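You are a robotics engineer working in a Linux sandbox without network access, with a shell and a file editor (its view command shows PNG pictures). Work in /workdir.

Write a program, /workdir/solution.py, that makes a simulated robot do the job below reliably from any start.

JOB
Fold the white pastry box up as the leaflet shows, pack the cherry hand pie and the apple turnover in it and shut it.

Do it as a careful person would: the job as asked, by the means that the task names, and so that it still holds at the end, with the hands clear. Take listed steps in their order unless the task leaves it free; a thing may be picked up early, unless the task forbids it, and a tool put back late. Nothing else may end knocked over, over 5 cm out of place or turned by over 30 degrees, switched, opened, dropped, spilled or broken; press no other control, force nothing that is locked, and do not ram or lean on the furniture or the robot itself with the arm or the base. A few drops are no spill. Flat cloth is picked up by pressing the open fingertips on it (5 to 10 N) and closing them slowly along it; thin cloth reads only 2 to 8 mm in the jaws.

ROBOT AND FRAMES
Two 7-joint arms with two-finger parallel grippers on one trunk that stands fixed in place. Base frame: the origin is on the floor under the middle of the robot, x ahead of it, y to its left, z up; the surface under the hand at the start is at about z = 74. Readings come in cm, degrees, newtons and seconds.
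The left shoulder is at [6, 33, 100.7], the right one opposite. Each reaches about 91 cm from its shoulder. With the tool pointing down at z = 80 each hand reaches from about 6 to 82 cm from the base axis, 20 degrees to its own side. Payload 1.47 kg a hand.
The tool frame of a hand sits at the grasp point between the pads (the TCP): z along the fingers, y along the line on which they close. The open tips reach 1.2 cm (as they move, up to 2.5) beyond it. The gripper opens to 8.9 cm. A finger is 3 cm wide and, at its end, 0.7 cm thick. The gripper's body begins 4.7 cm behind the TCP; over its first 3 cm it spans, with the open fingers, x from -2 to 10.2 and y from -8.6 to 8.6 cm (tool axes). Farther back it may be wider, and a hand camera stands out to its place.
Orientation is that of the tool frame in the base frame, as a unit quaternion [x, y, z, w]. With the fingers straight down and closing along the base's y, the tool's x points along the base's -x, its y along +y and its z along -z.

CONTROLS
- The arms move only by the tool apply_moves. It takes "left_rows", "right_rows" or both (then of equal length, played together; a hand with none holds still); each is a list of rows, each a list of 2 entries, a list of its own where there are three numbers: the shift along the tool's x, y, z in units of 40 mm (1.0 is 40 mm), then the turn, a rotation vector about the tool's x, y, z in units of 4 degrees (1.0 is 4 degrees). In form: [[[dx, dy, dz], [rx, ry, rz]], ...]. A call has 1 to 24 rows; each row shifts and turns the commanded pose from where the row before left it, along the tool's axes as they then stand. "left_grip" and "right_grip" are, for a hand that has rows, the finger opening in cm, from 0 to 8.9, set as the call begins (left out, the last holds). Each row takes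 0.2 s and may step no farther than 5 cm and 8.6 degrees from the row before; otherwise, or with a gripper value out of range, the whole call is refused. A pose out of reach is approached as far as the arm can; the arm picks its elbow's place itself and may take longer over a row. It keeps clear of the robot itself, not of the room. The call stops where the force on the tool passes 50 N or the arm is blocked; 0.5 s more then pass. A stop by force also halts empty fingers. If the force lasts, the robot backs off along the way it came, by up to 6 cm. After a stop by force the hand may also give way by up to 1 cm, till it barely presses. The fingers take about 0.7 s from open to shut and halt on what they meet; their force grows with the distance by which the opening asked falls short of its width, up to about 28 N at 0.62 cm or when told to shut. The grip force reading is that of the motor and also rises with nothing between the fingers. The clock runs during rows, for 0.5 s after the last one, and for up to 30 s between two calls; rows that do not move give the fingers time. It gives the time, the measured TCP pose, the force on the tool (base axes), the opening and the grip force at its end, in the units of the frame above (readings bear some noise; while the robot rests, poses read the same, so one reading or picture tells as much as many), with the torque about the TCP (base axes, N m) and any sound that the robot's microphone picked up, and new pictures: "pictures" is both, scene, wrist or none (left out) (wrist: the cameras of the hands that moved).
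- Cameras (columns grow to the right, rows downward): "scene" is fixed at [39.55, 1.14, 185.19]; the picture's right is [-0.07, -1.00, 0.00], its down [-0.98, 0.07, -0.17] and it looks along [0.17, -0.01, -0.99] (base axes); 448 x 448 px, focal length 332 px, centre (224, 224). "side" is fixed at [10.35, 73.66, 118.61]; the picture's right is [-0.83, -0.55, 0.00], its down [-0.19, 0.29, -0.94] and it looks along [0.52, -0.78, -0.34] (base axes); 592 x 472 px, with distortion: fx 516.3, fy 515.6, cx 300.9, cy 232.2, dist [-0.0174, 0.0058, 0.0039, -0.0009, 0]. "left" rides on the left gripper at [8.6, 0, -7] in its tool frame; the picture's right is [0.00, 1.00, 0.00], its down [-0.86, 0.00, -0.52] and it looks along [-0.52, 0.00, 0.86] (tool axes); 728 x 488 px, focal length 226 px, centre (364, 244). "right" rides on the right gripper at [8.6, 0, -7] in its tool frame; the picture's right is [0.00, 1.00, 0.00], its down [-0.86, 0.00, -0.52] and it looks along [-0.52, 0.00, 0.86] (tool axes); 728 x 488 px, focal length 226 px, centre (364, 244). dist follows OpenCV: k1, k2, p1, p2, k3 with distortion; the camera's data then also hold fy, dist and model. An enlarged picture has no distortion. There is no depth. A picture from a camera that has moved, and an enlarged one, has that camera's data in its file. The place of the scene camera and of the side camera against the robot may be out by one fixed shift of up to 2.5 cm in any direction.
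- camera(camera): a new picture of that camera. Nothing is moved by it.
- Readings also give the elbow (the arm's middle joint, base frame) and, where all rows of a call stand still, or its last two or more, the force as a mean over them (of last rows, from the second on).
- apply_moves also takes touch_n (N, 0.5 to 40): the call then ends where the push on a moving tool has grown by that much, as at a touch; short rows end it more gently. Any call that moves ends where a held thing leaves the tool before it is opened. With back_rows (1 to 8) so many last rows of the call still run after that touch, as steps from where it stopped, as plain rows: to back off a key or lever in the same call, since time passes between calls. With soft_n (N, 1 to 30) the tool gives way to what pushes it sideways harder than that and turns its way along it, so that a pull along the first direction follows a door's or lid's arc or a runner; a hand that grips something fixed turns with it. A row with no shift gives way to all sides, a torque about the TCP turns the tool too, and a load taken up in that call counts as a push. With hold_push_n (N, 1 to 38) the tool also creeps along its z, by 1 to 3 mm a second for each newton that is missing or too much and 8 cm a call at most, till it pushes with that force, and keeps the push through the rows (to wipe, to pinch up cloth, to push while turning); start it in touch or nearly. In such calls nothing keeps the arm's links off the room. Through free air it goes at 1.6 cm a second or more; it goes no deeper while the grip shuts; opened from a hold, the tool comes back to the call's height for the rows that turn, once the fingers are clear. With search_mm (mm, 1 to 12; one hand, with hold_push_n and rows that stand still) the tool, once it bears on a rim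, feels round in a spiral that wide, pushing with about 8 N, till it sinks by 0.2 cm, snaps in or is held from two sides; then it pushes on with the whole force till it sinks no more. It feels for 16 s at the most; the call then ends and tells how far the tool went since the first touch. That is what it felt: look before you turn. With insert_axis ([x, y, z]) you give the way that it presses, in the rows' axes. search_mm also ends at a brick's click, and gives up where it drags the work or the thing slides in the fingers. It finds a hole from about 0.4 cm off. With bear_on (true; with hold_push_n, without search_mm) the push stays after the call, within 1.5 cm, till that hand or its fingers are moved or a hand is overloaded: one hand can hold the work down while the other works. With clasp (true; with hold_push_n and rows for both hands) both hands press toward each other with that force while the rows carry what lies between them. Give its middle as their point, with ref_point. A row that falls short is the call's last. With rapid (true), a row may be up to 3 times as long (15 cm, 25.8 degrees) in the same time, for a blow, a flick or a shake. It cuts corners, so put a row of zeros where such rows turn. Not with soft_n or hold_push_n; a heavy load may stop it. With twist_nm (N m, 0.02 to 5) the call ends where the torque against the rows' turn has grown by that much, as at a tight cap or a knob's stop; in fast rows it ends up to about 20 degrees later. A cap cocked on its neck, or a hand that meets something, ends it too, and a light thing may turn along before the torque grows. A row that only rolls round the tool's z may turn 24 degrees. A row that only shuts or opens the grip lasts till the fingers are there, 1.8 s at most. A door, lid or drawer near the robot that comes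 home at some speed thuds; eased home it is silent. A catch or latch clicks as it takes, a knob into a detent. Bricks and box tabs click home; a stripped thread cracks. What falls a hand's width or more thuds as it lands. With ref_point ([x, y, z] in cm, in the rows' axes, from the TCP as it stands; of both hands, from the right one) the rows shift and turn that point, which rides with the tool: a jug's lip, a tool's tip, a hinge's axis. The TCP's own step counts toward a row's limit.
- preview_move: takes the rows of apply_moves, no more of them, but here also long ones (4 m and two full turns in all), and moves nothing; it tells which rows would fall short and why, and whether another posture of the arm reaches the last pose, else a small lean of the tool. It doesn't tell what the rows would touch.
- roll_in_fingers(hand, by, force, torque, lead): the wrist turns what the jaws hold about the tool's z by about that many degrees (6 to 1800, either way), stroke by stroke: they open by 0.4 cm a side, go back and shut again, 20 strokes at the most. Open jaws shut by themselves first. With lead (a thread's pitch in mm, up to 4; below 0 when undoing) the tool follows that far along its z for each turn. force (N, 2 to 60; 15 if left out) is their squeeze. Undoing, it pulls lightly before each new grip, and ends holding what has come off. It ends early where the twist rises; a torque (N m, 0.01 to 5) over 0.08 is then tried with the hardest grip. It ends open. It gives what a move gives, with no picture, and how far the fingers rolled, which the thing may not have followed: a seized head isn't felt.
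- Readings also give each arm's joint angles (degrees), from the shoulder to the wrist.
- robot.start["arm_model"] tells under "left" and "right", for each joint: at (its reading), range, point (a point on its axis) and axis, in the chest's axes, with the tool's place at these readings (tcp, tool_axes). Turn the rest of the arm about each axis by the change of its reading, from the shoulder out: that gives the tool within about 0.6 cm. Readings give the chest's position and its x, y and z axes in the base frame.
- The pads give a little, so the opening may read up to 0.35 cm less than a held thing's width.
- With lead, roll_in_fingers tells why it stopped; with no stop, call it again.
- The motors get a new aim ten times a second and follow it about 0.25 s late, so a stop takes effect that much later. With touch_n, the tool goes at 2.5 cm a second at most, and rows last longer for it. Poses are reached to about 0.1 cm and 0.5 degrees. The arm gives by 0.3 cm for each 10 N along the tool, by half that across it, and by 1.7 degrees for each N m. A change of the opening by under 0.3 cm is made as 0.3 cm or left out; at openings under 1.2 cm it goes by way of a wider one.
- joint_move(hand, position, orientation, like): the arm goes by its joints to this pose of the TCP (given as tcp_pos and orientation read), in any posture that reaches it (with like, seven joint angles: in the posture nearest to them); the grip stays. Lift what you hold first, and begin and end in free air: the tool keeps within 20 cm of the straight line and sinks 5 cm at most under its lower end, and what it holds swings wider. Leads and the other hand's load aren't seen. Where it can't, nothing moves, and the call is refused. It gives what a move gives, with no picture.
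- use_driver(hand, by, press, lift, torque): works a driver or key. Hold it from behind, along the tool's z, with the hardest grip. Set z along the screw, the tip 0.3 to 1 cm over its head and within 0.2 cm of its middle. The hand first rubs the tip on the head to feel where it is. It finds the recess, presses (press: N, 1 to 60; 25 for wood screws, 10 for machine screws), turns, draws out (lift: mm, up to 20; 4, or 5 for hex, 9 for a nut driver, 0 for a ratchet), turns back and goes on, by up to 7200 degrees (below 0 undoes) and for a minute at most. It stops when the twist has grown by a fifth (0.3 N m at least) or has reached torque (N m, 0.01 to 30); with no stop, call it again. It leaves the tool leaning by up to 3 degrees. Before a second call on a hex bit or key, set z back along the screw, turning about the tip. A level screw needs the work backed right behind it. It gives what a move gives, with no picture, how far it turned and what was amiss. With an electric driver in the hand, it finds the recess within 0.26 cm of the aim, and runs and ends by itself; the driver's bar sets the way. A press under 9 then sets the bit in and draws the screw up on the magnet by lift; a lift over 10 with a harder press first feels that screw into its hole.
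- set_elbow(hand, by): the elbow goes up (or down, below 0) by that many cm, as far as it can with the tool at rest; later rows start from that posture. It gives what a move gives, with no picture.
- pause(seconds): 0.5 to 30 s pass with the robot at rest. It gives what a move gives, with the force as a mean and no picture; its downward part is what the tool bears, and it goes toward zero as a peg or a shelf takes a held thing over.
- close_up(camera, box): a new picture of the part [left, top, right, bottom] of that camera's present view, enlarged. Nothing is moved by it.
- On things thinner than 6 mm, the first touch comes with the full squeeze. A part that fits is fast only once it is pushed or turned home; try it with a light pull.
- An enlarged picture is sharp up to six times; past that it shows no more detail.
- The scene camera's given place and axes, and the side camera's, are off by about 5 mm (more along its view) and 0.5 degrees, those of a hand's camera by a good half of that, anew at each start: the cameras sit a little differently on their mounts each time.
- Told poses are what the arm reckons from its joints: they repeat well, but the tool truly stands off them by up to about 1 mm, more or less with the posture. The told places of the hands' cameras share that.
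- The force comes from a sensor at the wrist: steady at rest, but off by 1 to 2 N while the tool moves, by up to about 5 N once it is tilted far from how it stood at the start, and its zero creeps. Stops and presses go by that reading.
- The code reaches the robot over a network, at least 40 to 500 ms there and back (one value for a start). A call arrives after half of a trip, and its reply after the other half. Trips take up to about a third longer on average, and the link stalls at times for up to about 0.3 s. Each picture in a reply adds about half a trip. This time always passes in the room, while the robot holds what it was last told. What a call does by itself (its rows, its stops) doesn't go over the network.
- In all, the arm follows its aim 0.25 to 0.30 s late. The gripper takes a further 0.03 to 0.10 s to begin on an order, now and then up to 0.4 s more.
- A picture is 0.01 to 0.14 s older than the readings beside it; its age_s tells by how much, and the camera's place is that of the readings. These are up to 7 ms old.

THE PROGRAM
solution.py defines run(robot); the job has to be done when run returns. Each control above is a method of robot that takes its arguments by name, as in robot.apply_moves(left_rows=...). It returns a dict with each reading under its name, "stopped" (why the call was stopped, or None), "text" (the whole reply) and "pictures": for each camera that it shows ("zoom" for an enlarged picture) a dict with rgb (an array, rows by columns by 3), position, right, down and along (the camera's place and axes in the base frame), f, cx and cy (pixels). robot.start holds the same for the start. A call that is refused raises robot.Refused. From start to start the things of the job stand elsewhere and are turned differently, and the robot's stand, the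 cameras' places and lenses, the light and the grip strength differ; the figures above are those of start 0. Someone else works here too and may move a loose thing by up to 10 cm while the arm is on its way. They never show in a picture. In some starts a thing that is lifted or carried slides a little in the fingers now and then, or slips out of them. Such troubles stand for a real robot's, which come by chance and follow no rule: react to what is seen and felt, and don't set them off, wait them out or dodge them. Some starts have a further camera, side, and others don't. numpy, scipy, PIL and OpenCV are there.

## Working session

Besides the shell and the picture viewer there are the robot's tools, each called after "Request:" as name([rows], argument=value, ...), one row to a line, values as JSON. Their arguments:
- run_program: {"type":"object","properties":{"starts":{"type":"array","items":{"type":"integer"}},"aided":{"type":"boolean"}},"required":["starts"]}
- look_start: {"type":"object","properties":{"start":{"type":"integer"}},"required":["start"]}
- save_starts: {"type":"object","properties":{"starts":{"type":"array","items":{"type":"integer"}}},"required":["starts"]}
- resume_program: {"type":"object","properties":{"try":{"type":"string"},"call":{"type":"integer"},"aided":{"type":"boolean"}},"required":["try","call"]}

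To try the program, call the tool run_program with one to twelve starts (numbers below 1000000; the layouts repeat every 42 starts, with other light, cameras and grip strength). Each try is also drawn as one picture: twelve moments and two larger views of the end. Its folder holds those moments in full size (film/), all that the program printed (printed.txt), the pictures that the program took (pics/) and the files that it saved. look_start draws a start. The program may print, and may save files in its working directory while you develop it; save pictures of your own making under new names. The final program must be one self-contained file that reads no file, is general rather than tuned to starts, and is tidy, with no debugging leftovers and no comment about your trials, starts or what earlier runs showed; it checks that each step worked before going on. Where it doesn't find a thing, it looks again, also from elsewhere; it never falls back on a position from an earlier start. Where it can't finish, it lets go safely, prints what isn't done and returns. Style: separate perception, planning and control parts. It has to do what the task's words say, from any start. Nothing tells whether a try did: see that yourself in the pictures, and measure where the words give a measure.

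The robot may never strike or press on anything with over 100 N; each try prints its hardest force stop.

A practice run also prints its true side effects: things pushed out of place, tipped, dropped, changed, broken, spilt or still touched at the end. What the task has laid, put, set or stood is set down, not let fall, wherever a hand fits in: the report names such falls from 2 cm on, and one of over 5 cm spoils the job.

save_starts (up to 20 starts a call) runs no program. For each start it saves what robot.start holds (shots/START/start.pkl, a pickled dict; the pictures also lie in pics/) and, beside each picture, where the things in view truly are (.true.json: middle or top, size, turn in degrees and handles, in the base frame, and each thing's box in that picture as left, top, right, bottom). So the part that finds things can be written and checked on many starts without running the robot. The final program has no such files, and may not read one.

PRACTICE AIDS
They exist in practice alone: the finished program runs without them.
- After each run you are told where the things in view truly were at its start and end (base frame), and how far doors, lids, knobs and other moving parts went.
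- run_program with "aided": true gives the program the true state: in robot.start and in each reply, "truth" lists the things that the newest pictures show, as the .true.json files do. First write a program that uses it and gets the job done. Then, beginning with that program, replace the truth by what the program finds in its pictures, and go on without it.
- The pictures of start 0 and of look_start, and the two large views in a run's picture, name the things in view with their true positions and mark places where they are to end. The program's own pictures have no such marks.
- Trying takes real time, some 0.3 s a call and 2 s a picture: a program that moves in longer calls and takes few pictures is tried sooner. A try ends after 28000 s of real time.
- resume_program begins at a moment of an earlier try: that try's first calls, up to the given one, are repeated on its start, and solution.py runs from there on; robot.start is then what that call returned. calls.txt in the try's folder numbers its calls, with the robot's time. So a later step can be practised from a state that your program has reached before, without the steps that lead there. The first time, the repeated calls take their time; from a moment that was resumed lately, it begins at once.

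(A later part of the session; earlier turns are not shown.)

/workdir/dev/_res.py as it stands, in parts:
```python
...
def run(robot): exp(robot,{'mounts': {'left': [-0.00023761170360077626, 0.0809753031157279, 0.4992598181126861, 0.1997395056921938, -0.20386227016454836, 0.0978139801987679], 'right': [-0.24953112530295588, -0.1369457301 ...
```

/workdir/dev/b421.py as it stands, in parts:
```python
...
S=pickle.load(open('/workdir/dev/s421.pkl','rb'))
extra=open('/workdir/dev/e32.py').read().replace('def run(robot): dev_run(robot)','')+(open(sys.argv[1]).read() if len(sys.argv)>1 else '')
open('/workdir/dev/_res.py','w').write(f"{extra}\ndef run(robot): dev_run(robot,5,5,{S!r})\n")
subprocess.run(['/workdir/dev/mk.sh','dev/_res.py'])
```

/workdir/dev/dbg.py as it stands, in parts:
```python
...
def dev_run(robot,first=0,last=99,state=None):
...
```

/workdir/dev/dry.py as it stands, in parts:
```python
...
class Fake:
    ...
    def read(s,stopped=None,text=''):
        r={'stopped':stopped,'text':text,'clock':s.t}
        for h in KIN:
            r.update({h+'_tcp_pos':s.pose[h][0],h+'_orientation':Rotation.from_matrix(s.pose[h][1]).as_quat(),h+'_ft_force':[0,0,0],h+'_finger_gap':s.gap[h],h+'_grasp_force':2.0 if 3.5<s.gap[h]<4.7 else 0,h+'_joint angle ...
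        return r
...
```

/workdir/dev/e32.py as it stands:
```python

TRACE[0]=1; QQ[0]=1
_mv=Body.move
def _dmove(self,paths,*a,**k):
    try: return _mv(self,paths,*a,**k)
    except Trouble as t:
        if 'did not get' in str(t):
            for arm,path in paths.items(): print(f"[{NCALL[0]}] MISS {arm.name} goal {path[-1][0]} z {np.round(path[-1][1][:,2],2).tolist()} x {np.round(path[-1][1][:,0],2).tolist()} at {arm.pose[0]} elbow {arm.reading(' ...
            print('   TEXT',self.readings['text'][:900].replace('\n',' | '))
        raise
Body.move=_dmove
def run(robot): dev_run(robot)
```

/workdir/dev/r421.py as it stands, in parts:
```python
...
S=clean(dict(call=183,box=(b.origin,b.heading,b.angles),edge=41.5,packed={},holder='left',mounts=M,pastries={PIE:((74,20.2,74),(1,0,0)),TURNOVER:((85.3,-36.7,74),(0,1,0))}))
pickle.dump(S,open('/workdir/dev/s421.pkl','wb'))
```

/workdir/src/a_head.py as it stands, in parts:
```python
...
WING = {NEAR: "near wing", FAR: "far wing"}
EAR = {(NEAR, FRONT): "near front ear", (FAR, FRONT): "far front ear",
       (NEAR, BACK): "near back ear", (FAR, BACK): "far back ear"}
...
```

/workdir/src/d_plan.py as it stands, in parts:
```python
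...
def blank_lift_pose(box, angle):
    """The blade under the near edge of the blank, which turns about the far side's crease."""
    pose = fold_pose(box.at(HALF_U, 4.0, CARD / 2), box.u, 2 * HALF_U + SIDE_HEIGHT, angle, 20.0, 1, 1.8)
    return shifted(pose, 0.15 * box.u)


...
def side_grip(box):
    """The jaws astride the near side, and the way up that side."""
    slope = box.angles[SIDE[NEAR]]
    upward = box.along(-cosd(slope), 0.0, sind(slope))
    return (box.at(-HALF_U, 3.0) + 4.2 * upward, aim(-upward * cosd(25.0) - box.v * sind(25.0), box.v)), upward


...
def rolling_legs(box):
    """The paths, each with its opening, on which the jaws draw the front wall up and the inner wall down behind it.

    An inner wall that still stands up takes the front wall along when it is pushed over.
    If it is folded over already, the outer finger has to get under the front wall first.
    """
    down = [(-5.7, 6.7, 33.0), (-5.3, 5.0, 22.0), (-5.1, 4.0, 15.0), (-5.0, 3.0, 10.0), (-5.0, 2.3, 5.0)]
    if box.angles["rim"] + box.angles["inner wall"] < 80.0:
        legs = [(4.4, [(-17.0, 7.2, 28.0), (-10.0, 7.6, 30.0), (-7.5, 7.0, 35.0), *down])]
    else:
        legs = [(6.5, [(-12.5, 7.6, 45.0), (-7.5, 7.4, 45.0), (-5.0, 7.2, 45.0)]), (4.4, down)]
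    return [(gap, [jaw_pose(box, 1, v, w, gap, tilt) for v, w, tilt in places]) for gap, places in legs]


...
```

Request:
resume_program(try="085_start421", call=245, aided=true)

```text
start 421: the program ran to its end; ended at 666 s after 28 calls; force stops 0; side effects: pie box is still touched; pie box inner is still touched; picture: runs/086_start421/film.png
truly, at the start (base frame, cm): white pastry box middle [65.2, -17.5, 74.1], turned 24.0 degrees; cherry hand pie middle [74.0, 20.2, 75.0], turned 173.0 degrees; white pastry box inside top [65.2, -17.4, 74.2], turned 24.0 degrees; apple turnover middle [85.3, -36.7, 75.0], turned -117.0 degrees; white pastry box lid flap middle [51.2, 13.3, 74.1], turned to 0.0 degrees (shut 90.0, open 0.0); white pastry box lid middle [55.7, 3.4, 74.1], turned to 0.0 degrees (shut 90.0, open 0.0); white pastry box left lid wing middle [45.6, -0.8, 74.1], turned to 0.0 degrees (shut 90.0, open 0.0); white pastry box right lid wing middle [65.5, 8.2, 74.1], turned to 0.0 degrees (shut 90.0, open 0.0); white pastry box back wall middle [60.4, -6.9, 74.1], turned to -0.0 degrees (shut 90.0, open 0.0); white pastry box left back ear middle [49.7, -11.8, 74.1], turned to 0.0 degrees (shut 90.0, open 0.0); white pastry box right back ear middle [71.2, -2.1, 74.1], turned to 0.0 degrees (shut 90.0, open 0.0); white pastry box left front ear middle [59.3, -33.0, 74.1], turned to -0.0 degrees (shut 90.0, open 0.0); white pastry box left side middle [54.5, -22.4, 74.1], turned to 0.0 degrees (shut 90.0, open 0.0); white pastry box right side middle [76.0, -12.7, 74.1], turned to 0.0 degrees (shut 90.0, open 0.0); white pastry box front wall middle [70.0, -28.2, 74.1], turned to -0.0 degrees (shut 90.0, open 0.0);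 white pastry box wall top middle [71.3, -30.9, 74.1], turned to -0.0 degrees (shut 90.0, open 0.0)
truly, at the end (base frame, cm): white pastry box middle [53.2, -8.9, 74.1], turned 0.0 degrees; cherry hand pie middle [74.0, 20.2, 75.0], turned 173.0 degrees; white pastry box inside top [53.1, -8.8, 74.2], turned 0.0 degrees; apple turnover middle [85.3, -36.7, 75.0], turned -117.0 degrees; white pastry box right front ear middle [59.3, -17.6, 76.7], turned to 89.5 degrees (shut 90.0, open 0.0); white pastry box inner wall middle [53.2, -16.0, 78.2], turned to 103.9 degrees (shut 90.0, open 0.0); white pastry box wall top middle [53.2, -18.1, 79.7], turned to 31.3 degrees (shut 90.0, open 0.0); white pastry box front wall middle [53.2, -18.1, 76.8], turned to 85.9 degrees (shut 90.0, open 0.0); white pastry box back wall middle [53.1, 2.8, 74.1], turned to 0.6 degrees (shut 90.0, open 0.0); white pastry box right back ear middle [59.3, 0.3, 76.7], turned to 81.7 degrees (shut 90.0, open 0.0); white pastry box left back ear middle [46.9, 0.3, 76.7], turned to 78.3 degrees (shut 90.0, open 0.0); white pastry box right side middle [62.2, -8.9, 76.8], turned to 91.2 degrees (shut 90.0, open 0.0); white pastry box left side middle [44.1, -9.0, 76.8], turned to 91.2 degrees (shut 90.0, open 0.0); white pastry box left front ear middle [47.1, -17.7, 76.7], turned to 89.5 degrees (shut 90.0, open 0.0); white pastry box lid middle [53.0, 14.1, 74.1], turned to -0.8 degrees (shut 90.0, open 0.0); white pastry box right lid wing middle [63.9, 14.5, 74.2], turned to 1.2 degrees (shut 90.0, open 0.0)
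truly, parts that move: white pastry box lid flap turns from 90 (shut) to 0 (open) degrees: 0 at the start, 0 to 0.4 on the way, 0.4 at the end; white pastry box lid turns from 90 (shut) to 0 (open) degrees: 0 at the start, -1.9 to 0 on the way, -0.8 at the end; white pastry box left lid wing turns from 90 (shut) to 0 (open) degrees: 0 at the start, 0 to 0.1 on the way, 0.1 at the end; white pastry box right lid wing turns from 90 (shut) to 0 (open) degrees: 0 at the start, 0 to 1.3 on the way, 1.2 at the end; white pastry box back wall turns from 90 (shut) to 0 (open) degrees: -0 at the start, -0 to 1.5 on the way, 0.6 at the end; white pastry box left back ear turns from 90 (shut) to 0 (open) degrees: 0 at the start, 0 to 78.4 on the way, 78.3 at the end; white pastry box right back ear turns from 90 (shut) to 0 (open) degrees: 0 at the start, 0 to 81.8 on the way, 81.7 at the end; white pastry box left front ear turns from 90 (shut) to 0 (open) degrees: -0 at the start, -0 to 90.1 on the way, 89.5 at the end
```

```bash
cd /workdir; cut -c1-200 runs/086_start421/log.txt; ls runs/086_start421/pics | grep png | tail -8
```

```text
   (53.1,-8.9,90) NS=91 FS=91 NFE=89 FFE=89 NBE=78 FBE=82 FW=48 WT=28 IW=81
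[249] start tip [  5.  -14.7   5.3] f [-0.3 -1.2  0.9] gap 6.52/0.1 | box [0. 0.] NS=91 FS=91 NFE=89 FFE=89 FW=48 WT=28 IW=81
[252] 6.5 0 False tip [  5.  -14.8   5.3] f [-0.2 -1.   1. ] gap 6.52/0.1 | box [0. 0.] NS=91 FS=91 NFE=89 FFE=89 FW=48 WT=28 IW=81
[255] 6.5 1 False tip [ 5.  -9.7  5.1] f [ 0.  -1.3  1. ] gap 6.52/0.1 | box [0. 0.] NS=91 FS=91 NFE=89 FFE=89 FW=48 WT=28 IW=81
[258] 6.5 2 False tip [ 5.  -7.4  4.8] f [-0.3 -1.8  0.7] gap 6.52/0.3 | box [0. 0.] NS=91 FS=91 NFE=89 FFE=89 FW=68 WT=28 IW=81
[261] 4.4 0 False tip [ 5.  -7.5  5.6] f [ 0.3 -1.5 -0.1] gap 4.44/0.2 | box [0. 0.] NS=91 FS=91 NFE=90 FFE=90 FW=83 WT=28 IW=81
[264] 4.4 1 False tip [ 5.  -7.3  4.2] f [ 0.6 -1.4  0.8] gap 4.44/0.4 | box [0. 0.] NS=91 FS=91 NFE=90 FFE=90 FW=83 WT=28 IW=82
[267] 4.4 2 False tip [ 5.  -7.3  3.4] f [ 0.5 -0.9  0.7] gap 4.44/0.4 | box [0. 0.] NS=91 FS=91 NFE=89 FFE=89 FW=81 WT=30 IW=92
[270] 4.4 3 False tip [ 5.  -7.1  2.7] f [1.7 0.4 1.6] gap 4.44/1.0 | box [0. 0.] NS=91 FS=91 NFE=90 FFE=90 FW=85 WT=26 IW=104
[273] 4.4 4 False tip [ 4.9 -7.1  2. ] f [-0.7  2.  -0.3] gap 4.44/0.9 | box [0. 0.] NS=91 FS=91 NFE=90 FFE=90 FW=86 WT=31 IW=104
311_scene.png
312_right.png
314_scene.png
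315_right.png
317_scene.png
318_right.png
320_scene.png
321_right.png
```

```bash
cd /workdir; sed -i 's/(-5.0, 7.2, 45.0)\]), (4.4, down)\]/(-5.0, 7.2, 45.0)]), (4.0, down)]/' src/d_plan.py; grep -n "4.0, down" src/d_plan.py; cat > dev/b245.py <<'EOF'
import pickle,subprocess,sys
S=pickle.load(open('/workdir/dev/s421.pkl','rb'))
S['call']=245; S['box'][0]=[53.3,-9.0,74.0]; S['box'][2].update({'near side':91,'far side':91,'near front ear':89,'far front ear':89,'front wall':48,'rim':29,'inner wall':82})
extra=open('/workdir/dev/e32.py').read().replace('def run(robot): dev_run(robot)','')+(open(sys.argv[1]).read() if len(sys.argv)>1 else '')
open('/workdir/dev/_res.py','w').write(f"{extra}\ndef run(robot): dev_run(robot,5,5,{S!r})\n")
subprocess.run(['/workdir/dev/mk.sh','dev/_res.py'])
EOF
python3 dev/b245.py
```

```text
229:        legs = [(6.5, [(-12.5, 7.6, 45.0), (-7.5, 7.4, 45.0), (-5.0, 7.2, 45.0)]), (4.0, down)]
```

Request:
resume_program(try="085_start421", call=245, aided=true)

```text
start 421: the program ran to its end; ended at 727 s after 41 calls; force stops 0; side effects: none; picture: runs/087_start421/film.png
truly, at the start (base frame, cm): white pastry box middle [65.2, -17.5, 74.1], turned 24.0 degrees; cherry hand pie middle [74.0, 20.2, 75.0], turned 173.0 degrees; white pastry box inside top [65.2, -17.4, 74.2], turned 24.0 degrees; apple turnover middle [85.3, -36.7, 75.0], turned -117.0 degrees; white pastry box lid flap middle [51.2, 13.3, 74.1], turned to 0.0 degrees (shut 90.0, open 0.0); white pastry box lid middle [55.7, 3.4, 74.1], turned to 0.0 degrees (shut 90.0, open 0.0); white pastry box left lid wing middle [45.6, -0.8, 74.1], turned to 0.0 degrees (shut 90.0, open 0.0); white pastry box right lid wing middle [65.5, 8.2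, 74.1], turned to 0.0 degrees (shut 90.0, open 0.0); white pastry box back wall middle [60.4, -6.9, 74.1], turned to -0.0 degrees (shut 90.0, open 0.0); white pastry box left back ear middle [49.7, -11.8, 74.1], turned to 0.0 degrees (shut 90.0, open 0.0); white pastry box right back ear middle [71.2, -2.1, 74.1], turned to 0.0 degrees (shut 90.0, open 0.0); white pastry box left front ear middle [59.3, -33.0, 74.1], turned to -0.0 degrees (shut 90.0, open 0.0); white pastry box left side middle [54.5, -22.4, 74.1], turned to 0.0 degrees (shut 90.0, open 0.0); white pastry box right side middle [76.0, -12.7, 74.1], turned to 0.0 degrees (shut 90.0, open 0.0); white pastry box front wall middle [70.0, -28.2, 74.1], turned to -0.0 degrees (shut 90.0, open 0.0); white pastry box wall top middle [71.3, -30.9, 74.1], turned to -0.0 degrees (shut 90.0, open 0.0)
truly, at the end (base frame, cm): white pastry box middle [53.1, -9.2, 74.1], turned 1.0 degrees; cherry hand pie middle [74.0, 20.2, 75.0], turned 173.0 degrees; white pastry box inside top [53.1, -9.1, 74.2], turned 1.0 degrees; apple turnover middle [85.3, -36.7, 75.0], turned -117.0 degrees; white pastry box wall top middle [53.3, -18.0, 79.5], turned to 88.6 degrees (shut 90.0, open 0.0); white pastry box lid middle [52.6, 13.8, 74.2], turned to -1.7 degrees (shut 90.0, open 0.0); white pastry box front wall middle [53.3, -18.2, 76.8], turned to 89.5 degrees (shut 90.0, open 0.0); white pastry box inner wall middle [53.3, -17.7, 76.9], turned to 90.7 degrees (shut 90.0, open 0.0); white pastry box left back ear middle [46.7, 0.0, 76.7], turned to 78.2 degrees (shut 90.0, open 0.0); white pastry box left front ear middle [47.2, -18.1, 76.7], turned to 89.6 degrees (shut 90.0, open 0.0); white pastry box right back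 ear middle [59.1, 0.1, 76.7], turned to 81.5 degrees (shut 90.0, open 0.0); white pastry box back wall middle [52.9, 2.5, 74.2], turned to 1.3 degrees (shut 90.0, open 0.0); white pastry box right front ear middle [59.4, -17.8, 76.7], turned to 89.6 degrees (shut 90.0, open 0.0); white pastry box left lid wing middle [41.7, 13.9, 74.2], turned to 0.1 degrees (shut 90.0, open 0.0); white pastry box right lid wing middle [63.5, 14.4, 74.2], turned to 1.2 degrees (shut 90.0, open 0.0); white pastry box lid flap middle [52.4, 24.7, 74.1], turned to 0.5 degrees (shut 90.0, open 0.0)
truly, parts that move: white pastry box lid flap turns from 90 (shut) to 0 (open) degrees: 0 at the start, 0 to 0.5 on the way, 0.5 at the end; white pastry box lid turns from 90 (shut) to 0 (open) degrees: 0 at the start, -2 to 0 on the way, -1.7 at the end; white pastry box left lid wing turns from 90 (shut) to 0 (open) degrees: 0 at the start, 0 to 0.1 on the way, 0.1 at the end; white pastry box right lid wing turns from 90 (shut) to 0 (open) degrees: 0 at the start, 0 to 1.2 on the way, 1.2 at the end; white pastry box back wall turns from 90 (shut) to 0 (open) degrees: -0 at the start, -0 to 1.3 on the way, 1.3 at the end; white pastry box left back ear turns from 90 (shut) to 0 (open) degrees: 0 at the start, 0 to 78.3 on the way, 78.2 at the end; white pastry box right back ear turns from 90 (shut) to 0 (open) degrees: 0 at the start, 0 to 81.7 on the way, 81.5 at the end; white pastry box left front ear turns from 90 (shut) to 0 (open) degrees: -0 at the start, -0 to 90.1 on the way, 89.6 at the end
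@258   !! 258 right hand out of reach, : row 1
@286 DONE
```

```bash
cd /workdir; cut -c1-150 runs/087_start421/log.txt | sed -n 10,60p
```

```text
   254 F tip [ -1.5 -21.   22.6] f [0.6 0.5 0.3] gap 0.00/21.1 n=9 q [ 30  -3 -26 116  -2  66   5] 
[255] 657s r (53.4,-9.0,90) NS=93 FS=91 NFE=87 FFE=87 NBE=78 FBE=84 FW=48 WT=28 IW=81 | q 1.00 err +0.28 -0.14 +0.4  cpu 0.7
   256 F tip [  5.  -14.9   7.8] f [-0.3 -1.1  0.8] gap 6.52/0.0 n=8 q [ 14  30 -25 108  61  72 -46] 
   257 F tip [  5.1 -14.8   5.3] f [-0.  -1.3  0.9] gap 6.52/0.1 n=5 q [ 13  33 -24 108  63  70 -48] 
[258] set_elbow right [ 13  33 -24 108  63  70 -48] -> [  2  31 -11 109  57  65 -45] dt 1.5 
  !! 258 right hand out of reach, : row 1
   259 F tip [ 5.  -7.2  4.9] f [-0.2 -2.   0.9] gap 6.52/0.5 n=15 q [  7  30  -7 110  61  59 -42] 
   260 F tip [ 5.  -7.   2.2] f [ 0.2 -1.2  1.3] gap 4.04/0.1 n=10 q [ 35  30 -20 110  22  42   1] 
   261 F tip [ 5.  -7.8  1.7] f [0.2 0.7 0.3] gap 3.04/0.6 n=4 q [ 38  32 -22 109  17  42   5] 
   262 F tip [ 5.  -8.3  1.6] f [0.7 0.8 0.1] gap 2.16/0.2 n=4 q [ 37  32 -22 109  17  43   5] 
   263 F tip [ 5.  -8.6  1.5] f [0.3 2.1 0.6] gap 1.32/0.7 n=3 q [ 37  32 -22 110  17  42   4] 
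   264 F tip [ 5.  -8.7  1.5] f [-1.2  2.9  0.1] gap 0.88/1.3 n=3 q [ 37  31 -22 110  17  42   4] 
   265 R tip [-7.7  2.9 10.5] f [ 0.4 -0.1  0.1] gap 0.00/22.6 n=24 q [ 18  12  25 133  -6  11 -23] 
   266 R tip [-8.7  2.7 10.7] f [ 0.1 -0.5  0.1] gap 0.00/21.9 n=3 q [ 19  10  25 135 -16  10 -35] 
   267 R tip [-5.1 -8.4  6.9] f [-0.  -0.2 -0.1] gap 0.00/22.3 n=6 q [ 37  31  12 110 -31  13 -18] 
   268 R tip [-5.1 -8.5  5.8] f [ 0.2 -0.1  1.1] gap 0.00/22.9 n=12 q [ 38  32  11 110 -32  11 -17] stopped in row 10 (left hand): the force on the to
   269 R tip [-5.1 -8.5  5.8] f [-0.1 -0.1  4.1] gap 0.00/22.8 n=3 q [ 38  32  10 110 -32  11 -17] 
   270 R tip [-5.1 -8.5  5.8] f [-1.3  1.5  6.7] gap 0.00/22.3 n=3 q [ 38  32  10 110 -32  11 -17] 
   271 R tip [-5.1 -8.6  5.7] f [-2.7  2.1 10.7] gap 0.00/22.1 n=3 q [ 39  32  10 110 -33  10 -17] 
   272 R tip [-5.1 -8.6  5.7] f [-3.8  3.1 14.6] gap 0.00/23.1 n=3 q [ 39  32  10 110 -33  10 -17] 
   273 F tip [ 5.1 -8.9  1.5] f [ 1.7 -2.7  0.3] gap 0.64/27.8 n=4 q [ 37  31 -22 110  17  41   4] 
   274 F tip [ 5.1 -8.8  1.5] f [ 1.3 -0.3 -0.1] gap 0.88/1.0 n=4 q [ 37  31 -22 110  17  41   4] 
   275 R tip [-5.  -8.7  5.7] f [-4.1  2.9 16.6] gap 0.00/22.8 n=3 q [ 39  33  10 110 -33  10 -16] 
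   276 F tip [ 5.1 -9.   1.5] f [ 1.6 -2.7  0.5] gap 0.64/20.4 n=4 q [ 37  31 -22 110  17  41   4] 
   277 F tip [ 5.  -8.9  1.5] f [-0.3 -0.1 -0.1] gap 0.96/1.0 n=4 q [ 37  31 -22 110  17  41   4] 
   278 R tip [-5.  -8.8  5.6] f [-3.6  3.7 18.5] gap 0.00/22.5 n=3 q [ 39  33   9 110 -33   9 -16] 
   279 F tip [ 5.1 -9.1  1.5] f [ 2.1 -3.2  0.7] gap 0.64/18.0 n=4 q [ 36  31 -22 110  17  41   3] 
   280 F tip [ 5.1 -8.9  1.6] f [ 1.7 -2.3  0.5] gap 0.96/1.0 n=4 q [ 37  31 -22 110  17  41   4] 
  !! 280 heard: click, click
   281 R tip [-8.4  2.7 10.8] f [ 0.1 -0.4  0.4] gap 0.00/22.0 n=9 q [ 21  10  23 134 -20  10 -32] 
   282 F tip [ 5.1 -8.8  1.5] f [ 0.6 -0.2  0.2] gap 8.88/0.0 n=4 q [ 37  31 -22 110  17  41   4] 
   283 F tip [ 5.  -8.8  9.5] f [ 0.6 -0.  -0.2] gap 8.88/0.0 n=2 q [ 39  23 -25 108  12  51   8] 
   284 R tip [-1.5 20.1 22.6] f [ 0.2 -0.5  0.1] gap 0.00/22.8 n=14 q [  9   7  17 106  -2  68  28] F tip [ -1.4 -21.1  22.6] f [0.8 0.1 0.3] gap 0.00
[286] 725s lr (53.3,-9.3,91) NFE=90 FFE=90 FW=92 WT=88 IW=99 | q 0.91 err +0.21 -0.08 +0.3  cpu 1.0
DONE
```

```bash
cd /workdir; cat src/*.py > solution.py; python3 -m py_compile solution.py && wc solution.py; awk 'length>120' solution.py | wc -l; ls dev | head -100; ls runs | tail -20; diff <(cat dev/src_backup_g/*.py) solution.py
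```

```text
  2095  11949 102069 solution.py
0
_res.py
aided.py
b245.py
b421.py
clr.py
clr2.py
data.py
dbg.py
dry.py
e1.py
e10.py
e11.py
e12.py
e13.py
e14.py
e15.py
e16.py
e17.py
e18.py
e19.py
e2.py
e20.py
e21.py
e22.py
e23.py
e24.py
e25.py
e26.py
e27.py
e3.py
e30.py
e31.py
e32.py
e4.py
e5.py
e6.py
e7.py
e8.py
e9.py
g1.py
g2.py
h23.py
inj1.py
kin.py
lib0.py
lib1.py
mk.sh
mos.py
off2.py
offline.py
p1.py
pl.py
pm.py
pt.py
r421.py
rep.sh
res.py
res2.py
s421.pkl
show.py
solution_078.py
solution_082.py
src_backup_a
src_backup_b
src_backup_c
src_backup_d
src_backup_e
src_backup_f
src_backup_g
t1.py
t2.py
t3.py
t4.py
t5.py
t6.py
t7.py
t8.py
t9.py
top.py
util.py
x1.py
x2.py
x421.py
z.py
080_start40
080_start41
081_start40
082_start420
082_start421
082_start422
082_start423
082_start424
082_start425
082_start426
082_start427
082_start428
082_start429
082_start430
082_start431
083_start421
084_start421
085_start421
086_start421
087_start421
7a8
> from contextlib import suppress
195c196
< SQUASH = 0.47
---
> SQUASH, WIDE_OPEN = 0.47, 8.9
350a352,359
>     def release(self, table):
>         """Part the fingers; what they hold aloft is lowered first."""
>         height = self.tip[2] - table
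>         if self.gap > 0.1 and height > 3.0 and self.holds():
>             with suppress(Trouble):
>                 self.lower(self.pose[0][2] - height + 1.5)
>         self.stay(3, grip=float(np.clip(self.gap + 1.2, 3.0, WIDE_OPEN)))
> 
428c437,438
<         goes on.  A `loaded` hand is checked for its load after each call.
---
>         goes on.  A `loaded` hand is checked for its load after each call.  A hand that
>         presses is aimed deeper than it stands, and so ends a little off its goal.
429a440
>         leeway = {arm: 2.0 + 0.1 * np.linalg.norm(arm.force) for arm in paths}
451c462
<             if "hold_push_n" not in options and np.linalg.norm(arm.pose[0] - path[-1][0]) > 2.0:
---
>             if "hold_push_n" not in options and np.linalg.norm(arm.pose[0] - path[-1][0]) > leeway[arm]:
1183a1195,1208
> def rolling_legs(box):
>     """The paths, each with its opening, on which the jaws draw the front wall up and the inner wall down behind it.
> 
>     An inner wall that still stands up takes the front wall along when it is pushed over.
>     If it is folded over already, the outer finger has to get under the front wall first.
>     """
>     down = [(-5.7, 6.7, 33.0), (-5.3, 5.0, 22.0), (-5.1, 4.0, 15.0), (-5.0, 3.0, 10.0), (-5.0, 2.3, 5.0)]
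>     if box.angles["rim"] + box.angles["inner wall"] < 80.0:
>         legs = [(4.4, [(-17.0, 7.2, 28.0), (-10.0, 7.6, 30.0), (-7.5, 7.0, 35.0), *down])]
>     else:
>         legs = [(6.5, [(-12.5, 7.6, 45.0), (-7.5, 7.4, 45.0), (-5.0, 7.2, 45.0)]), (4.0, down)]
>     return [(gap, [jaw_pose(box, 1, v, w, gap, tilt) for v, w, tilt in places]) for gap, places in legs]
> 
> 
1434a1460
>         arm.raise_elbow(20.0)
1442c1468
<         """Part the fingers and lift the hands, the upper one first."""
---
>         """Let go and lift the hands, the upper one first."""
1444a1471
>             arm.release(self.table)
1446d1472
<             arm.stay(3, grip=float(np.clip(arm.gap + 1.2, 3.0, 8.9)))
1717a1744
>             The jaws end wide open, as a wall that is not locked springs apart and would cling between them.
1723d1749
<             box, arm = self.box, self.front
1726,1735c1752,1757
<             arm.travel(jaw_pose(box, 1, -17.0, 7.2, 4.4, 28.0), self.table + 16.0, grip=4.4)
<             over = ((-10.0, 7.6, 30.0), (-7.5, 7.0, 35.0), (-5.7, 6.7, 33.0), (-5.3, 5.0, 22.0),
<                     (-5.1, 4.0, 15.0), (-5.0, 3.0, 10.0), (-5.0, 2.3, 5.0))
<             if arm.move([jaw_pose(box, 1, v, w, 4.4, tilt) for v, w, tilt in over], SLOW, touch_n=16.0):
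<                 raise Trouble("the inner wall catches on the ears")
<             for gap, v, w in ((3.2, -9.4, 1.8), (2.2, -9.4, 1.6), (1.3, -9.3, 1.5), (0.75, -9.15, 1.5)):
<                 arm.move(jaw_pose(box, -1, v, w, gap), 0.5, grip=gap, settle=2)
<             press_tabs(box)
<             arm.stay(2, grip=3.0)
<             arm.shift(8.0 * UP)
---
>             try:
>                 clamp_wall(self.box)
>                 press_tabs(self.box)
>             finally:
>                 self.front.stay(4, grip=WIDE_OPEN)
>             self.front.shift(8.0 * UP)
1739a1762,1773
>         def clamp_wall(box):
>             """Get the jaws astride the front wall and the inner wall, and close them on both."""
>             arm, legs = self.front, rolling_legs(box)
>             gap, path = legs[0]
>             arm.travel(path[0], self.table + 16.0, grip=gap)
>             arm.raise_elbow(20.0)
>             for gap, path in legs:
>                 if arm.move(path, SLOW, grip=gap, touch_n=16.0):
>                     raise Trouble("the inner wall catches on the ears")
>             for gap, v, w in ((3.2, -9.4, 1.8), (2.2, -9.4, 1.6), (1.3, -9.3, 1.5), (0.75, -9.15, 1.5)):
>                 arm.move(jaw_pose(box, -1, v, w, gap), 0.5, grip=gap, settle=2)
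> 
1743c1777
<             aside = shifted(pusher, box.along(-3.0, 10.0, 9.0))
---
>             aside = shifted(pusher, box.along(-3.0, 11.0, 5.0))
```

```bash
cd /workdir; cat src/a_head.py src/b_control.py
```

```text
"""Fold the pastry box as the leaflet shows, pack both pastries and shut it.

The file has five parts: geometry, control of the arms, perception, planning
of the finger paths, and the job itself.  Lengths are in cm, angles in degrees.
"""
import re
from collections import namedtuple
from contextlib import suppress

import cv2
import numpy as np
from scipy import ndimage
from scipy.spatial.distance import cdist
from scipy.spatial.transform import Rotation


class Trouble(Exception):
    """A step cannot be done or did not work."""


# ======================================================================
# Geometry
# ======================================================================

UP = np.array([0.0, 0.0, 1.0])
AHEAD = np.array([1.0, 0.0, 0.0])
TABLE_HEIGHT = 74.0

# The shut fingers form a blade; its end lies this far beyond the TCP.
TIP = 2.45
BLADE_HALF_WIDTH = 1.5
FINGER_THICKNESS = 0.65

# The blank, in its own frame: u across it, v from the front wall to the lid.
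CARD = 0.16
HALF_U, HALF_V = 9.1, 8.97
SIDE_HEIGHT, WALL_HEIGHT = 5.45, 5.4
EAR_V = 8.71
RIM, INNER_HEIGHT = 0.48, 5.3
LID_LENGTH, LID_HALF_U = 17.2, 8.75
WING_HEIGHT, FLAP_HEIGHT = 4.7, 4.6
LID_V = HALF_V + WALL_HEIGHT
FLAP_V = LID_V + LID_LENGTH

NEAR, FAR = -1, 1
FRONT, BACK = -1, 1
SIDE = {NEAR: "near side", FAR: "far side"}
WING = {NEAR: "near wing", FAR: "far wing"}
EAR = {(NEAR, FRONT): "near front ear", (FAR, FRONT): "far front ear",
       (NEAR, BACK): "near back ear", (FAR, BACK): "far back ear"}
CREASES = [*SIDE.values(), *EAR.values(), "front wall", "rim", "inner wall",
           "back wall", "lid", "flap", *WING.values()]
TRAY = {*SIDE.values(), EAR[NEAR, FRONT], EAR[FAR, FRONT], "front wall", "rim", "inner wall"}

PIE, TURNOVER = "cherry hand pie", "apple turnover"
ARC = np.radians(np.linspace(0.0, 180.0, 13))
OUTLINES = {PIE: np.stack([4.65 * np.cos(ARC), 4.9 * np.sin(ARC) - 2.45], axis=1),
            TURNOVER: np.array([(4.75, -2.0), (0.4, 2.55), (-0.4, 2.55), (-4.75, -2.0), (-4.4, -2.55), (4.4, -2.55)])}


def unit(vector):
    vector = np.asarray(vector, float)
    return vector / np.linalg.norm(vector)


def level(vector):
    return np.array([vector[0], vector[1], 0.0])


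def sind(angle):
    return np.sin(np.radians(angle))


def cosd(angle):
    return np.cos(np.radians(angle))


def wrap(angle):
    return (angle + 180.0) % 360.0 - 180.0


def bearing(vector):
    return np.degrees(np.arctan2(vector[1], vector[0]))


def compass(angle):
    return np.array([cosd(angle), sind(angle), 0.0])


def turn(axis, angle):
    return Rotation.from_rotvec(unit(axis) * np.radians(angle)).as_matrix()


def rotvec(first, second):
    """The turn from one orientation to another, in the axes of the first."""
    return np.degrees(Rotation.from_matrix(first.T @ second).as_rotvec())


def aim(fingers, camera):
    """Tool axes with the fingers along one direction and the camera on the side of another."""
    z = unit(fingers)
    x = unit(np.asarray(camera, float) - z * np.dot(camera, z))
    return np.stack([x, np.cross(z, x), z], axis=1)


def leaning(away, tilt):
    """The way the fingers point when the hand leans off to one side."""
    return -UP * cosd(tilt) - unit(away) * sind(tilt)


def pose_at(point, axes, spot=(0.0, 0.0, TIP)):
    """The tool pose that puts a spot of the tool (tool axes) on a point."""
    return np.asarray(point, float) - axes @ np.asarray(spot, float), axes


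def shifted(pose, shift):
    return pose[0] + np.asarray(shift, float), pose[1]


def swung(pose, point, axis, angle):
    """A pose after a turn about a line."""
    rotation = turn(axis, angle)
    return point + rotation @ (pose[0] - point), rotation @ pose[1]


def hand_bulk(pose, gap):
    """Balls (centre, radius) that cover a hand."""
    position, axes = pose
    jaw = gap / 2
    balls = [((0.0, sign * y, z), radius) for sign in (1, -1)
             for y, z, radius in ((jaw + 0.2, 1.2, 1.9), (jaw + 0.5, -0.8, 2.1), (jaw + 1.2, -3.0, 2.4),
                                  (2.8 + 0.7 * jaw, -6.0, 3.0))]
    balls += [((x, 0.0, z), radius) for x, z, radius in ((4.5, -8.0, 2.5), (8.6, -8.0, 3.3), (0.0, -8.0, 4.6),
                                                          (0.0, -12.0, 5.0), (0.0, -16.0, 5.2), (0.0, -20.0, 6.0))]
    return [(position + axes @ centre, radius) for centre, radius in balls]


class Box:
    """Where the box lies and how far each crease is folded.

    Its u axis points away from the robot, v to the lid and w up from the table.
    """

    def __init__(self, origin, heading, angles=None):
        self.origin = np.array(origin, float)
        self.heading = wrap(heading)
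        self.angles = dict(angles or dict.fromkeys(CREASES, 0.0))
        self.sense = 1 if self.heading > 0 else -1
        self.v = compass(heading)
        self.u = self.sense * np.cross(self.v, UP)
        self.axes = np.stack([self.u, self.v, UP], axis=1)

    def at(self, u, v, w=0.0):
        return self.origin + self.along(u, v, w)

    def along(self, u, v, w=0.0):
        return self.axes @ np.array([u, v, w], float)

    def rising(self, angle):
        """The direction of a panel that has turned up from v by an angle."""
        return self.along(0.0, cosd(angle), sind(angle))

    def local(self, points):
        return (np.asarray(points, float) - self.origin) @ self.axes

    def folded(self, angles):
        """This box, with some creases at other angles."""
        return Box(self.origin, self.heading, {**self.angles, **angles})

    def towards(self, goal, share=1.0):
        """This box, moved a share of the way to where another lies."""
        return Box(self.origin + share * (goal.origin - self.origin),
                   self.heading + share * wrap(goal.heading - self.heading), self.angles)

    def offset(self, other):
        """How far and by what angle another box lies from this one."""
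        return np.linalg.norm(level(other.origin - self.origin)), abs(wrap(other.heading - self.heading))


class Pastry(namedtuple("Pastry", "name centre direction")):
    """A pastry on the table; its straight side runs along `direction`, with the rest of it to the left."""

    @property
    def outline(self):
        return self.centre + OUTLINES[self.name] @ np.array([self.direction, np.cross(UP, self.direction)])


# ======================================================================
# Control
# ======================================================================

STILL = [[0.0, 0.0, 0.0], [0.0, 0.0, 0.0]]
MAX_ROWS = 24
FAST, STEADY, SLOW = 4.5, 1.3, 0.6
SIDEWAYS_GIVE = 0.06
SQUASH, WIDE_OPEN = 0.47, 8.9
FAINT_GRIP, LIGHT_GRIP = 0.7, 2.4
WRIST_LENGTH, ARM_REACH = 26.7, 68.5


class Arm:
    """One arm: its readings, and moves given as tool poses in the base frame."""

    def __init__(self, body, name, side):
        self.body, self.name, self.side = body, name, side
        self.shoulder = np.array([6.0, 33.0 * side, 100.7])

    def reading(self, key):
        return self.body.readings[f"{self.name}_{key}"]

    @property
    def pose(self):
        return (np.array(self.reading("tcp_pos"), float),
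                Rotation.from_quat(self.reading("orientation")).as_matrix())

    @property
    def tip(self):
        position, axes = self.pose
        return position + TIP * axes[:, 2]

    @property
    def force(self):
        return np.array(self.reading("ft_force"), float)

    @property
    def gap(self):
        return self.reading("finger_gap")

    @property
    def squeeze(self):
        return self.reading("grasp_force")

    def bulk(self):
        """Balls (centre, radius) that cover the hand and the arm."""
        position, axes = self.pose
        wrist, elbow = position - 25.0 * axes[:, 2], np.array(self.reading("elbow"), float)
        links = [*np.linspace(wrist, elbow, 8), *np.linspace(elbow, self.shoulder, 6)]
        return hand_bulk(self.pose, self.gap) + [(point, 8.5) for point in links]

    def reach(self, point):
        """The level distance of a point from the shoulder."""
        return np.linalg.norm(level(point - self.shoulder))

    def within_reach(self, pose):
        """A pose, drawn in towards the shoulder as far as the arm's length asks for."""
        wrist = pose[0] - WRIST_LENGTH * pose[1][:, 2] - self.shoulder
        excess = np.linalg.norm(level(wrist)) - np.sqrt(ARM_REACH ** 2 - wrist[2] ** 2)
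        return shifted(pose, -max(0.0, excess) * unit(level(wrist)))

    def raised(self, pose, height):
        """A pose that lies at a height at least."""
        return self.within_reach(shifted(pose, (height - pose[0][2]) * UP)) if height > pose[0][2] else pose

    def twist(self, position, axes):
        """How far the camera is turned from the way in which the arm reaches out."""
        upright = Rotation.align_vectors([-UP], [axes[:, 2]])[0].as_matrix()
        return wrap(bearing(upright @ axes[:, 0]) - bearing(position - 20.0 * axes[:, 2] - self.shoulder))

    def glide(self, start, goal):
        """A straight way between two poses on which the wrist turns clear of its stop."""
        wrist = self.side * self.reading("joint angles")[6]
        twists = [wrist + wrap(self.twist(*start) - wrist), self.twist(*goal)]
        count = 1 + int(max(np.linalg.norm(goal[0] - start[0]) / 13.0, abs(twists[1] - twists[0]) / 24.0))
        path = []
        for share in np.arange(1, count) / count:
            position = (1 - share) * start[0] + share * goal[0]
            axes = aim((1 - share) * start[1][:, 2] + share * goal[1][:, 2], AHEAD)
            miss = (1 - share) * twists[0] + share * twists[1] - self.twist(position, axes)
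            path.append((position, axes @ turn(UP, -miss)))
        return path + [goal]

    def route(self, goal, height):
        """A way to a pose by way of a safe height."""
        rise = self.raised(self.pose, height)
        return [rise, *self.glide(rise, self.raised(goal, height)), goal]

    @property
    def wrist_bent_back(self):
        return self.reading("joint angles")[5] < 10.0

    @property
    def contorted(self):
        angles = self.reading("joint angles")
        return self.wrist_bent_back or abs(angles[2]) > 70.0 or abs(angles[4]) > 70.0

    def straighten(self, pose):
        """Go to a pose in free air by the joints, so that the elbow ends up and the wrist is not flipped."""
        position, axes = pose
        outward = bearing(position - 20.0 * axes[:, 2] - self.shoulder)
        like = [-self.side * outward, 15.0, 0.0, 100.0, 0.0, 70.0, self.side * self.twist(*pose)]
        try:
            self.body.call("joint_move", hand=self.name, position=position.tolist(),
                           orientation=Rotation.from_matrix(axes).as_quat().tolist(), like=[float(a) for a in like])
        except Trouble as trouble:
            print(f"The {self.name} arm keeps its posture, as {trouble}.")

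    def raise_elbow(self, drift):
        """Bring the elbow back up if it has drifted sideways by more than some angle."""
        if abs(self.reading("joint angles")[2]) > drift:
            self.body.call("set_elbow", hand=self.name, by=20.0)

    def move(self, path, step=FAST, grip=None, **options):
        """Follow a pose or a list of poses.  Returns whether a touch ended the move."""
        path = [path] if isinstance(path, tuple) else path
        return self.body.move({self: path}, step, {self: grip}, **options)

    def shift(self, shift, step=FAST, **options):
        return self.move(shifted(self.pose, shift), step, **options)

    def approach(self, goal):
        self.body.approach({self: goal})

    def travel(self, goal, height, grip=None):
        """Go to a pose through free air; from the height of the walls on, the hand feels its way straight down."""
        above = shifted(goal, max(1.5, TABLE_HEIGHT + 9.5 - goal[0][2]) * UP)
        self.move(self.route(above, height), grip=grip)
        self.approach(goal)

    def lower(self, height):
        """Lower a load till it touches or the hand is at a height.  Returns whether it got about that far."""
        self.shift((height - self.pose[0][2]) * UP, SLOW, touch_n=2.5)
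        return self.pose[0][2] < height + 1.5

    def stay(self, rows=1, grip=None, **options):
        """Stand still for some rows, to work the fingers or to press."""
        if grip is not None:
            options[f"{self.name}_grip"] = grip
        self.body.call("apply_moves", **{f"{self.name}_rows": [STILL] * rows}, **options)

    def close_gently(self, width):
        """Close the jaws in small steps on a soft thing of some width.  Returns whether they hold it.

        They stop as soon as they bear lightly, and never squash it by more than it can take.
        """
        for gap in width - SQUASH + 0.3 * np.arange(5, 0, -1):
            self.stay(2, grip=float(gap))
            if self.squeeze > LIGHT_GRIP:
                self.stay(5)
                if self.squeeze > LIGHT_GRIP:
                    return True
        self.stay(2, grip=float(width - SQUASH))
        self.stay(5)
        return self.holds()

    def holds(self):
        """Whether the jaws bear on something; a faint reading is taken again."""
        for _ in range(2):
            if self.squeeze < FAINT_GRIP:
                self.stay(2)
        return self.squeeze >= FAINT_GRIP

    def release(self, table):
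        """Part the fingers; what they hold aloft is lowered first."""
        height = self.tip[2] - table
        if self.gap > 0.1 and height > 3.0 and self.holds():
            with suppress(Trouble):
                self.lower(self.pose[0][2] - height + 1.5)
        self.stay(3, grip=float(np.clip(self.gap + 1.2, 3.0, WIDE_OPEN)))

    def bear(self, force):
        """Press on what lies just under the fingers and stay pressing, with the sideways push eased off."""
        self.stay(4, hold_push_n=force)
        self.shift(SIDEWAYS_GIVE * level(self.force), settle=2, hold_push_n=force, bear_on=True)


class Body:
    """The robot: its two arms, its cameras and its newest readings."""

    def __init__(self, robot):
        self.robot = robot
        self.readings = dict(robot.start)
        self.clicks = 0
        self.table_corner = None
        self.left, self.right = Arm(self, "left", 1), Arm(self, "right", -1)
        self.arms = (self.left, self.right)

    def call(self, control, **arguments):
        try:
            reply = getattr(self.robot, control)(**arguments)
        except self.robot.Refused as refusal:
            raise Trouble(f"the robot refused a call: {refusal}") from refusal
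        self.readings.update(reply)
        self.clicks += sum(line.count("click") for line in reply["text"].splitlines() if line.startswith("heard"))
        return reply

    def picture(self, camera):
        return self.call("camera", camera=camera)["pictures"][camera]

    def withdraw(self, goals, height):
        """Take some hands, with their fingers shut, to poses high over the work."""
        for arm, goal in goals.items():
            if arm.wrist_bent_back:
                arm.move(arm.raised(arm.pose, goal[0][2]))
                arm.straighten(goal)
        self.move({arm: arm.route(goal, height) for arm, goal in goals.items()}, grips=dict.fromkeys(goals, 0.0))
        for arm, goal in goals.items():
            if arm.contorted:
                arm.straighten(goal)
            arm.raise_elbow(35.0)

    def approach(self, goals):
        """Go slowly to poses close by, without running into anything."""
        if self.move({arm: [goal] for arm, goal in goals.items()}, SLOW, touch_n=10.0):
            raise Trouble("something is in the fingers' way")

    @staticmethod
    def stops_along(paths, step):
        """Poses one row apart that lead each arm through its path, all arms in step."""
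        stops, now = [], {arm: arm.pose for arm in paths}
        for index in range(max(len(path) for path in paths.values())):
            goals = {arm: path[min(index, len(path) - 1)] for arm, path in paths.items()}
            legs = {arm: (goals[arm][0] - now[arm][0], rotvec(now[arm][1], goals[arm][1])) for arm in paths}
            parts = int(np.ceil(max(max(np.linalg.norm(shift) / step, np.linalg.norm(spin) / 8.4)
                                    for shift, spin in legs.values()) - 0.01))
            for share in np.arange(1, parts + 1) / max(parts, 1):
                stops.append({arm: (now[arm][0] + share * shift,
                                    now[arm][1] @ Rotation.from_rotvec(np.radians(share * spin)).as_matrix())
                              for arm, (shift, spin) in legs.items()})
            if parts:
                now = goals
        return stops

    def meets_table(self, pose):
        """Whether the fingers would be in the table, whose near upper corner (x, z) is known once it is felt."""
        edge, top = self.table_corner or (np.inf, 0.0)
        corners = [pose[0] + pose[1] @ (x, 0.0, TIP) for x in (-BLADE_HALF_WIDTH, BLADE_HALF_WIDTH)]
        return any(x > edge - 0.1 and z < top - 0.4 for x, _, z in corners)

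    @staticmethod
    def row(start, goal):
        return [(start[1].T @ (goal[0] - start[0]) / 4.0).tolist(), (rotvec(start[1], goal[1]) / 4.0).tolist()]

    def move(self, paths, step=FAST, grips=None, settle=0, loaded=False, **options):
        """Move one arm or both.  Returns whether a touch ended the move.

        A call stops when the fingers lose touch with what they held, and the move then
        goes on.  A `loaded` hand is checked for its load after each call.  A hand that
        presses is aimed deeper than it stands, and so ends a little off its goal.
        """
        leeway = {arm: 2.0 + 0.1 * np.linalg.norm(arm.force) for arm in paths}
        stops = [{arm: arm.pose for arm in paths}, *self.stops_along(paths, step)]
        if "hold_push_n" not in options and any(self.meets_table(pose) for stop in stops[1:] for pose in stop.values()):
            raise Trouble("the fingers would meet the table")
        stops += stops[-1:] * max(settle, 2 - len(stops))
        options.update({f"{arm.name}_grip": gap for arm, gap in (grips or {}).items() if gap is not None})
        for first in range(0, len(stops) - 1, MAX_ROWS):
            part = stops[first:first + MAX_ROWS + 1]
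            rows = {f"{arm.name}_rows": [self.row(a[arm], b[arm]) for a, b in zip(part, part[1:])] for arm in paths}
            stopped = self.call("apply_moves", **rows, **options)["stopped"]
            if stopped and "as much as was asked" in stopped:
                return True
            if loaded and not all(arm.holds() for arm in paths):
                raise Trouble("it slipped out of the fingers")
            if stopped and "left the tool" in stopped:
                row = re.search(r"row (\d+)", stopped)
                rest = stops[first + (int(row.group(1)) if row else len(part) - 1):]
                return self.move({arm: [stop[arm] for stop in rest] for arm in paths}, step,
                                 settle=settle, loaded=loaded, **options)
            if stopped:
                raise Trouble(f"a move was stopped: {stopped}")
        for arm, path in paths.items():
            if "hold_push_n" not in options and np.linalg.norm(arm.pose[0] - path[-1][0]) > leeway[arm]:
                raise Trouble(f"the {arm.name} hand did not get where it was sent")
        return False
```

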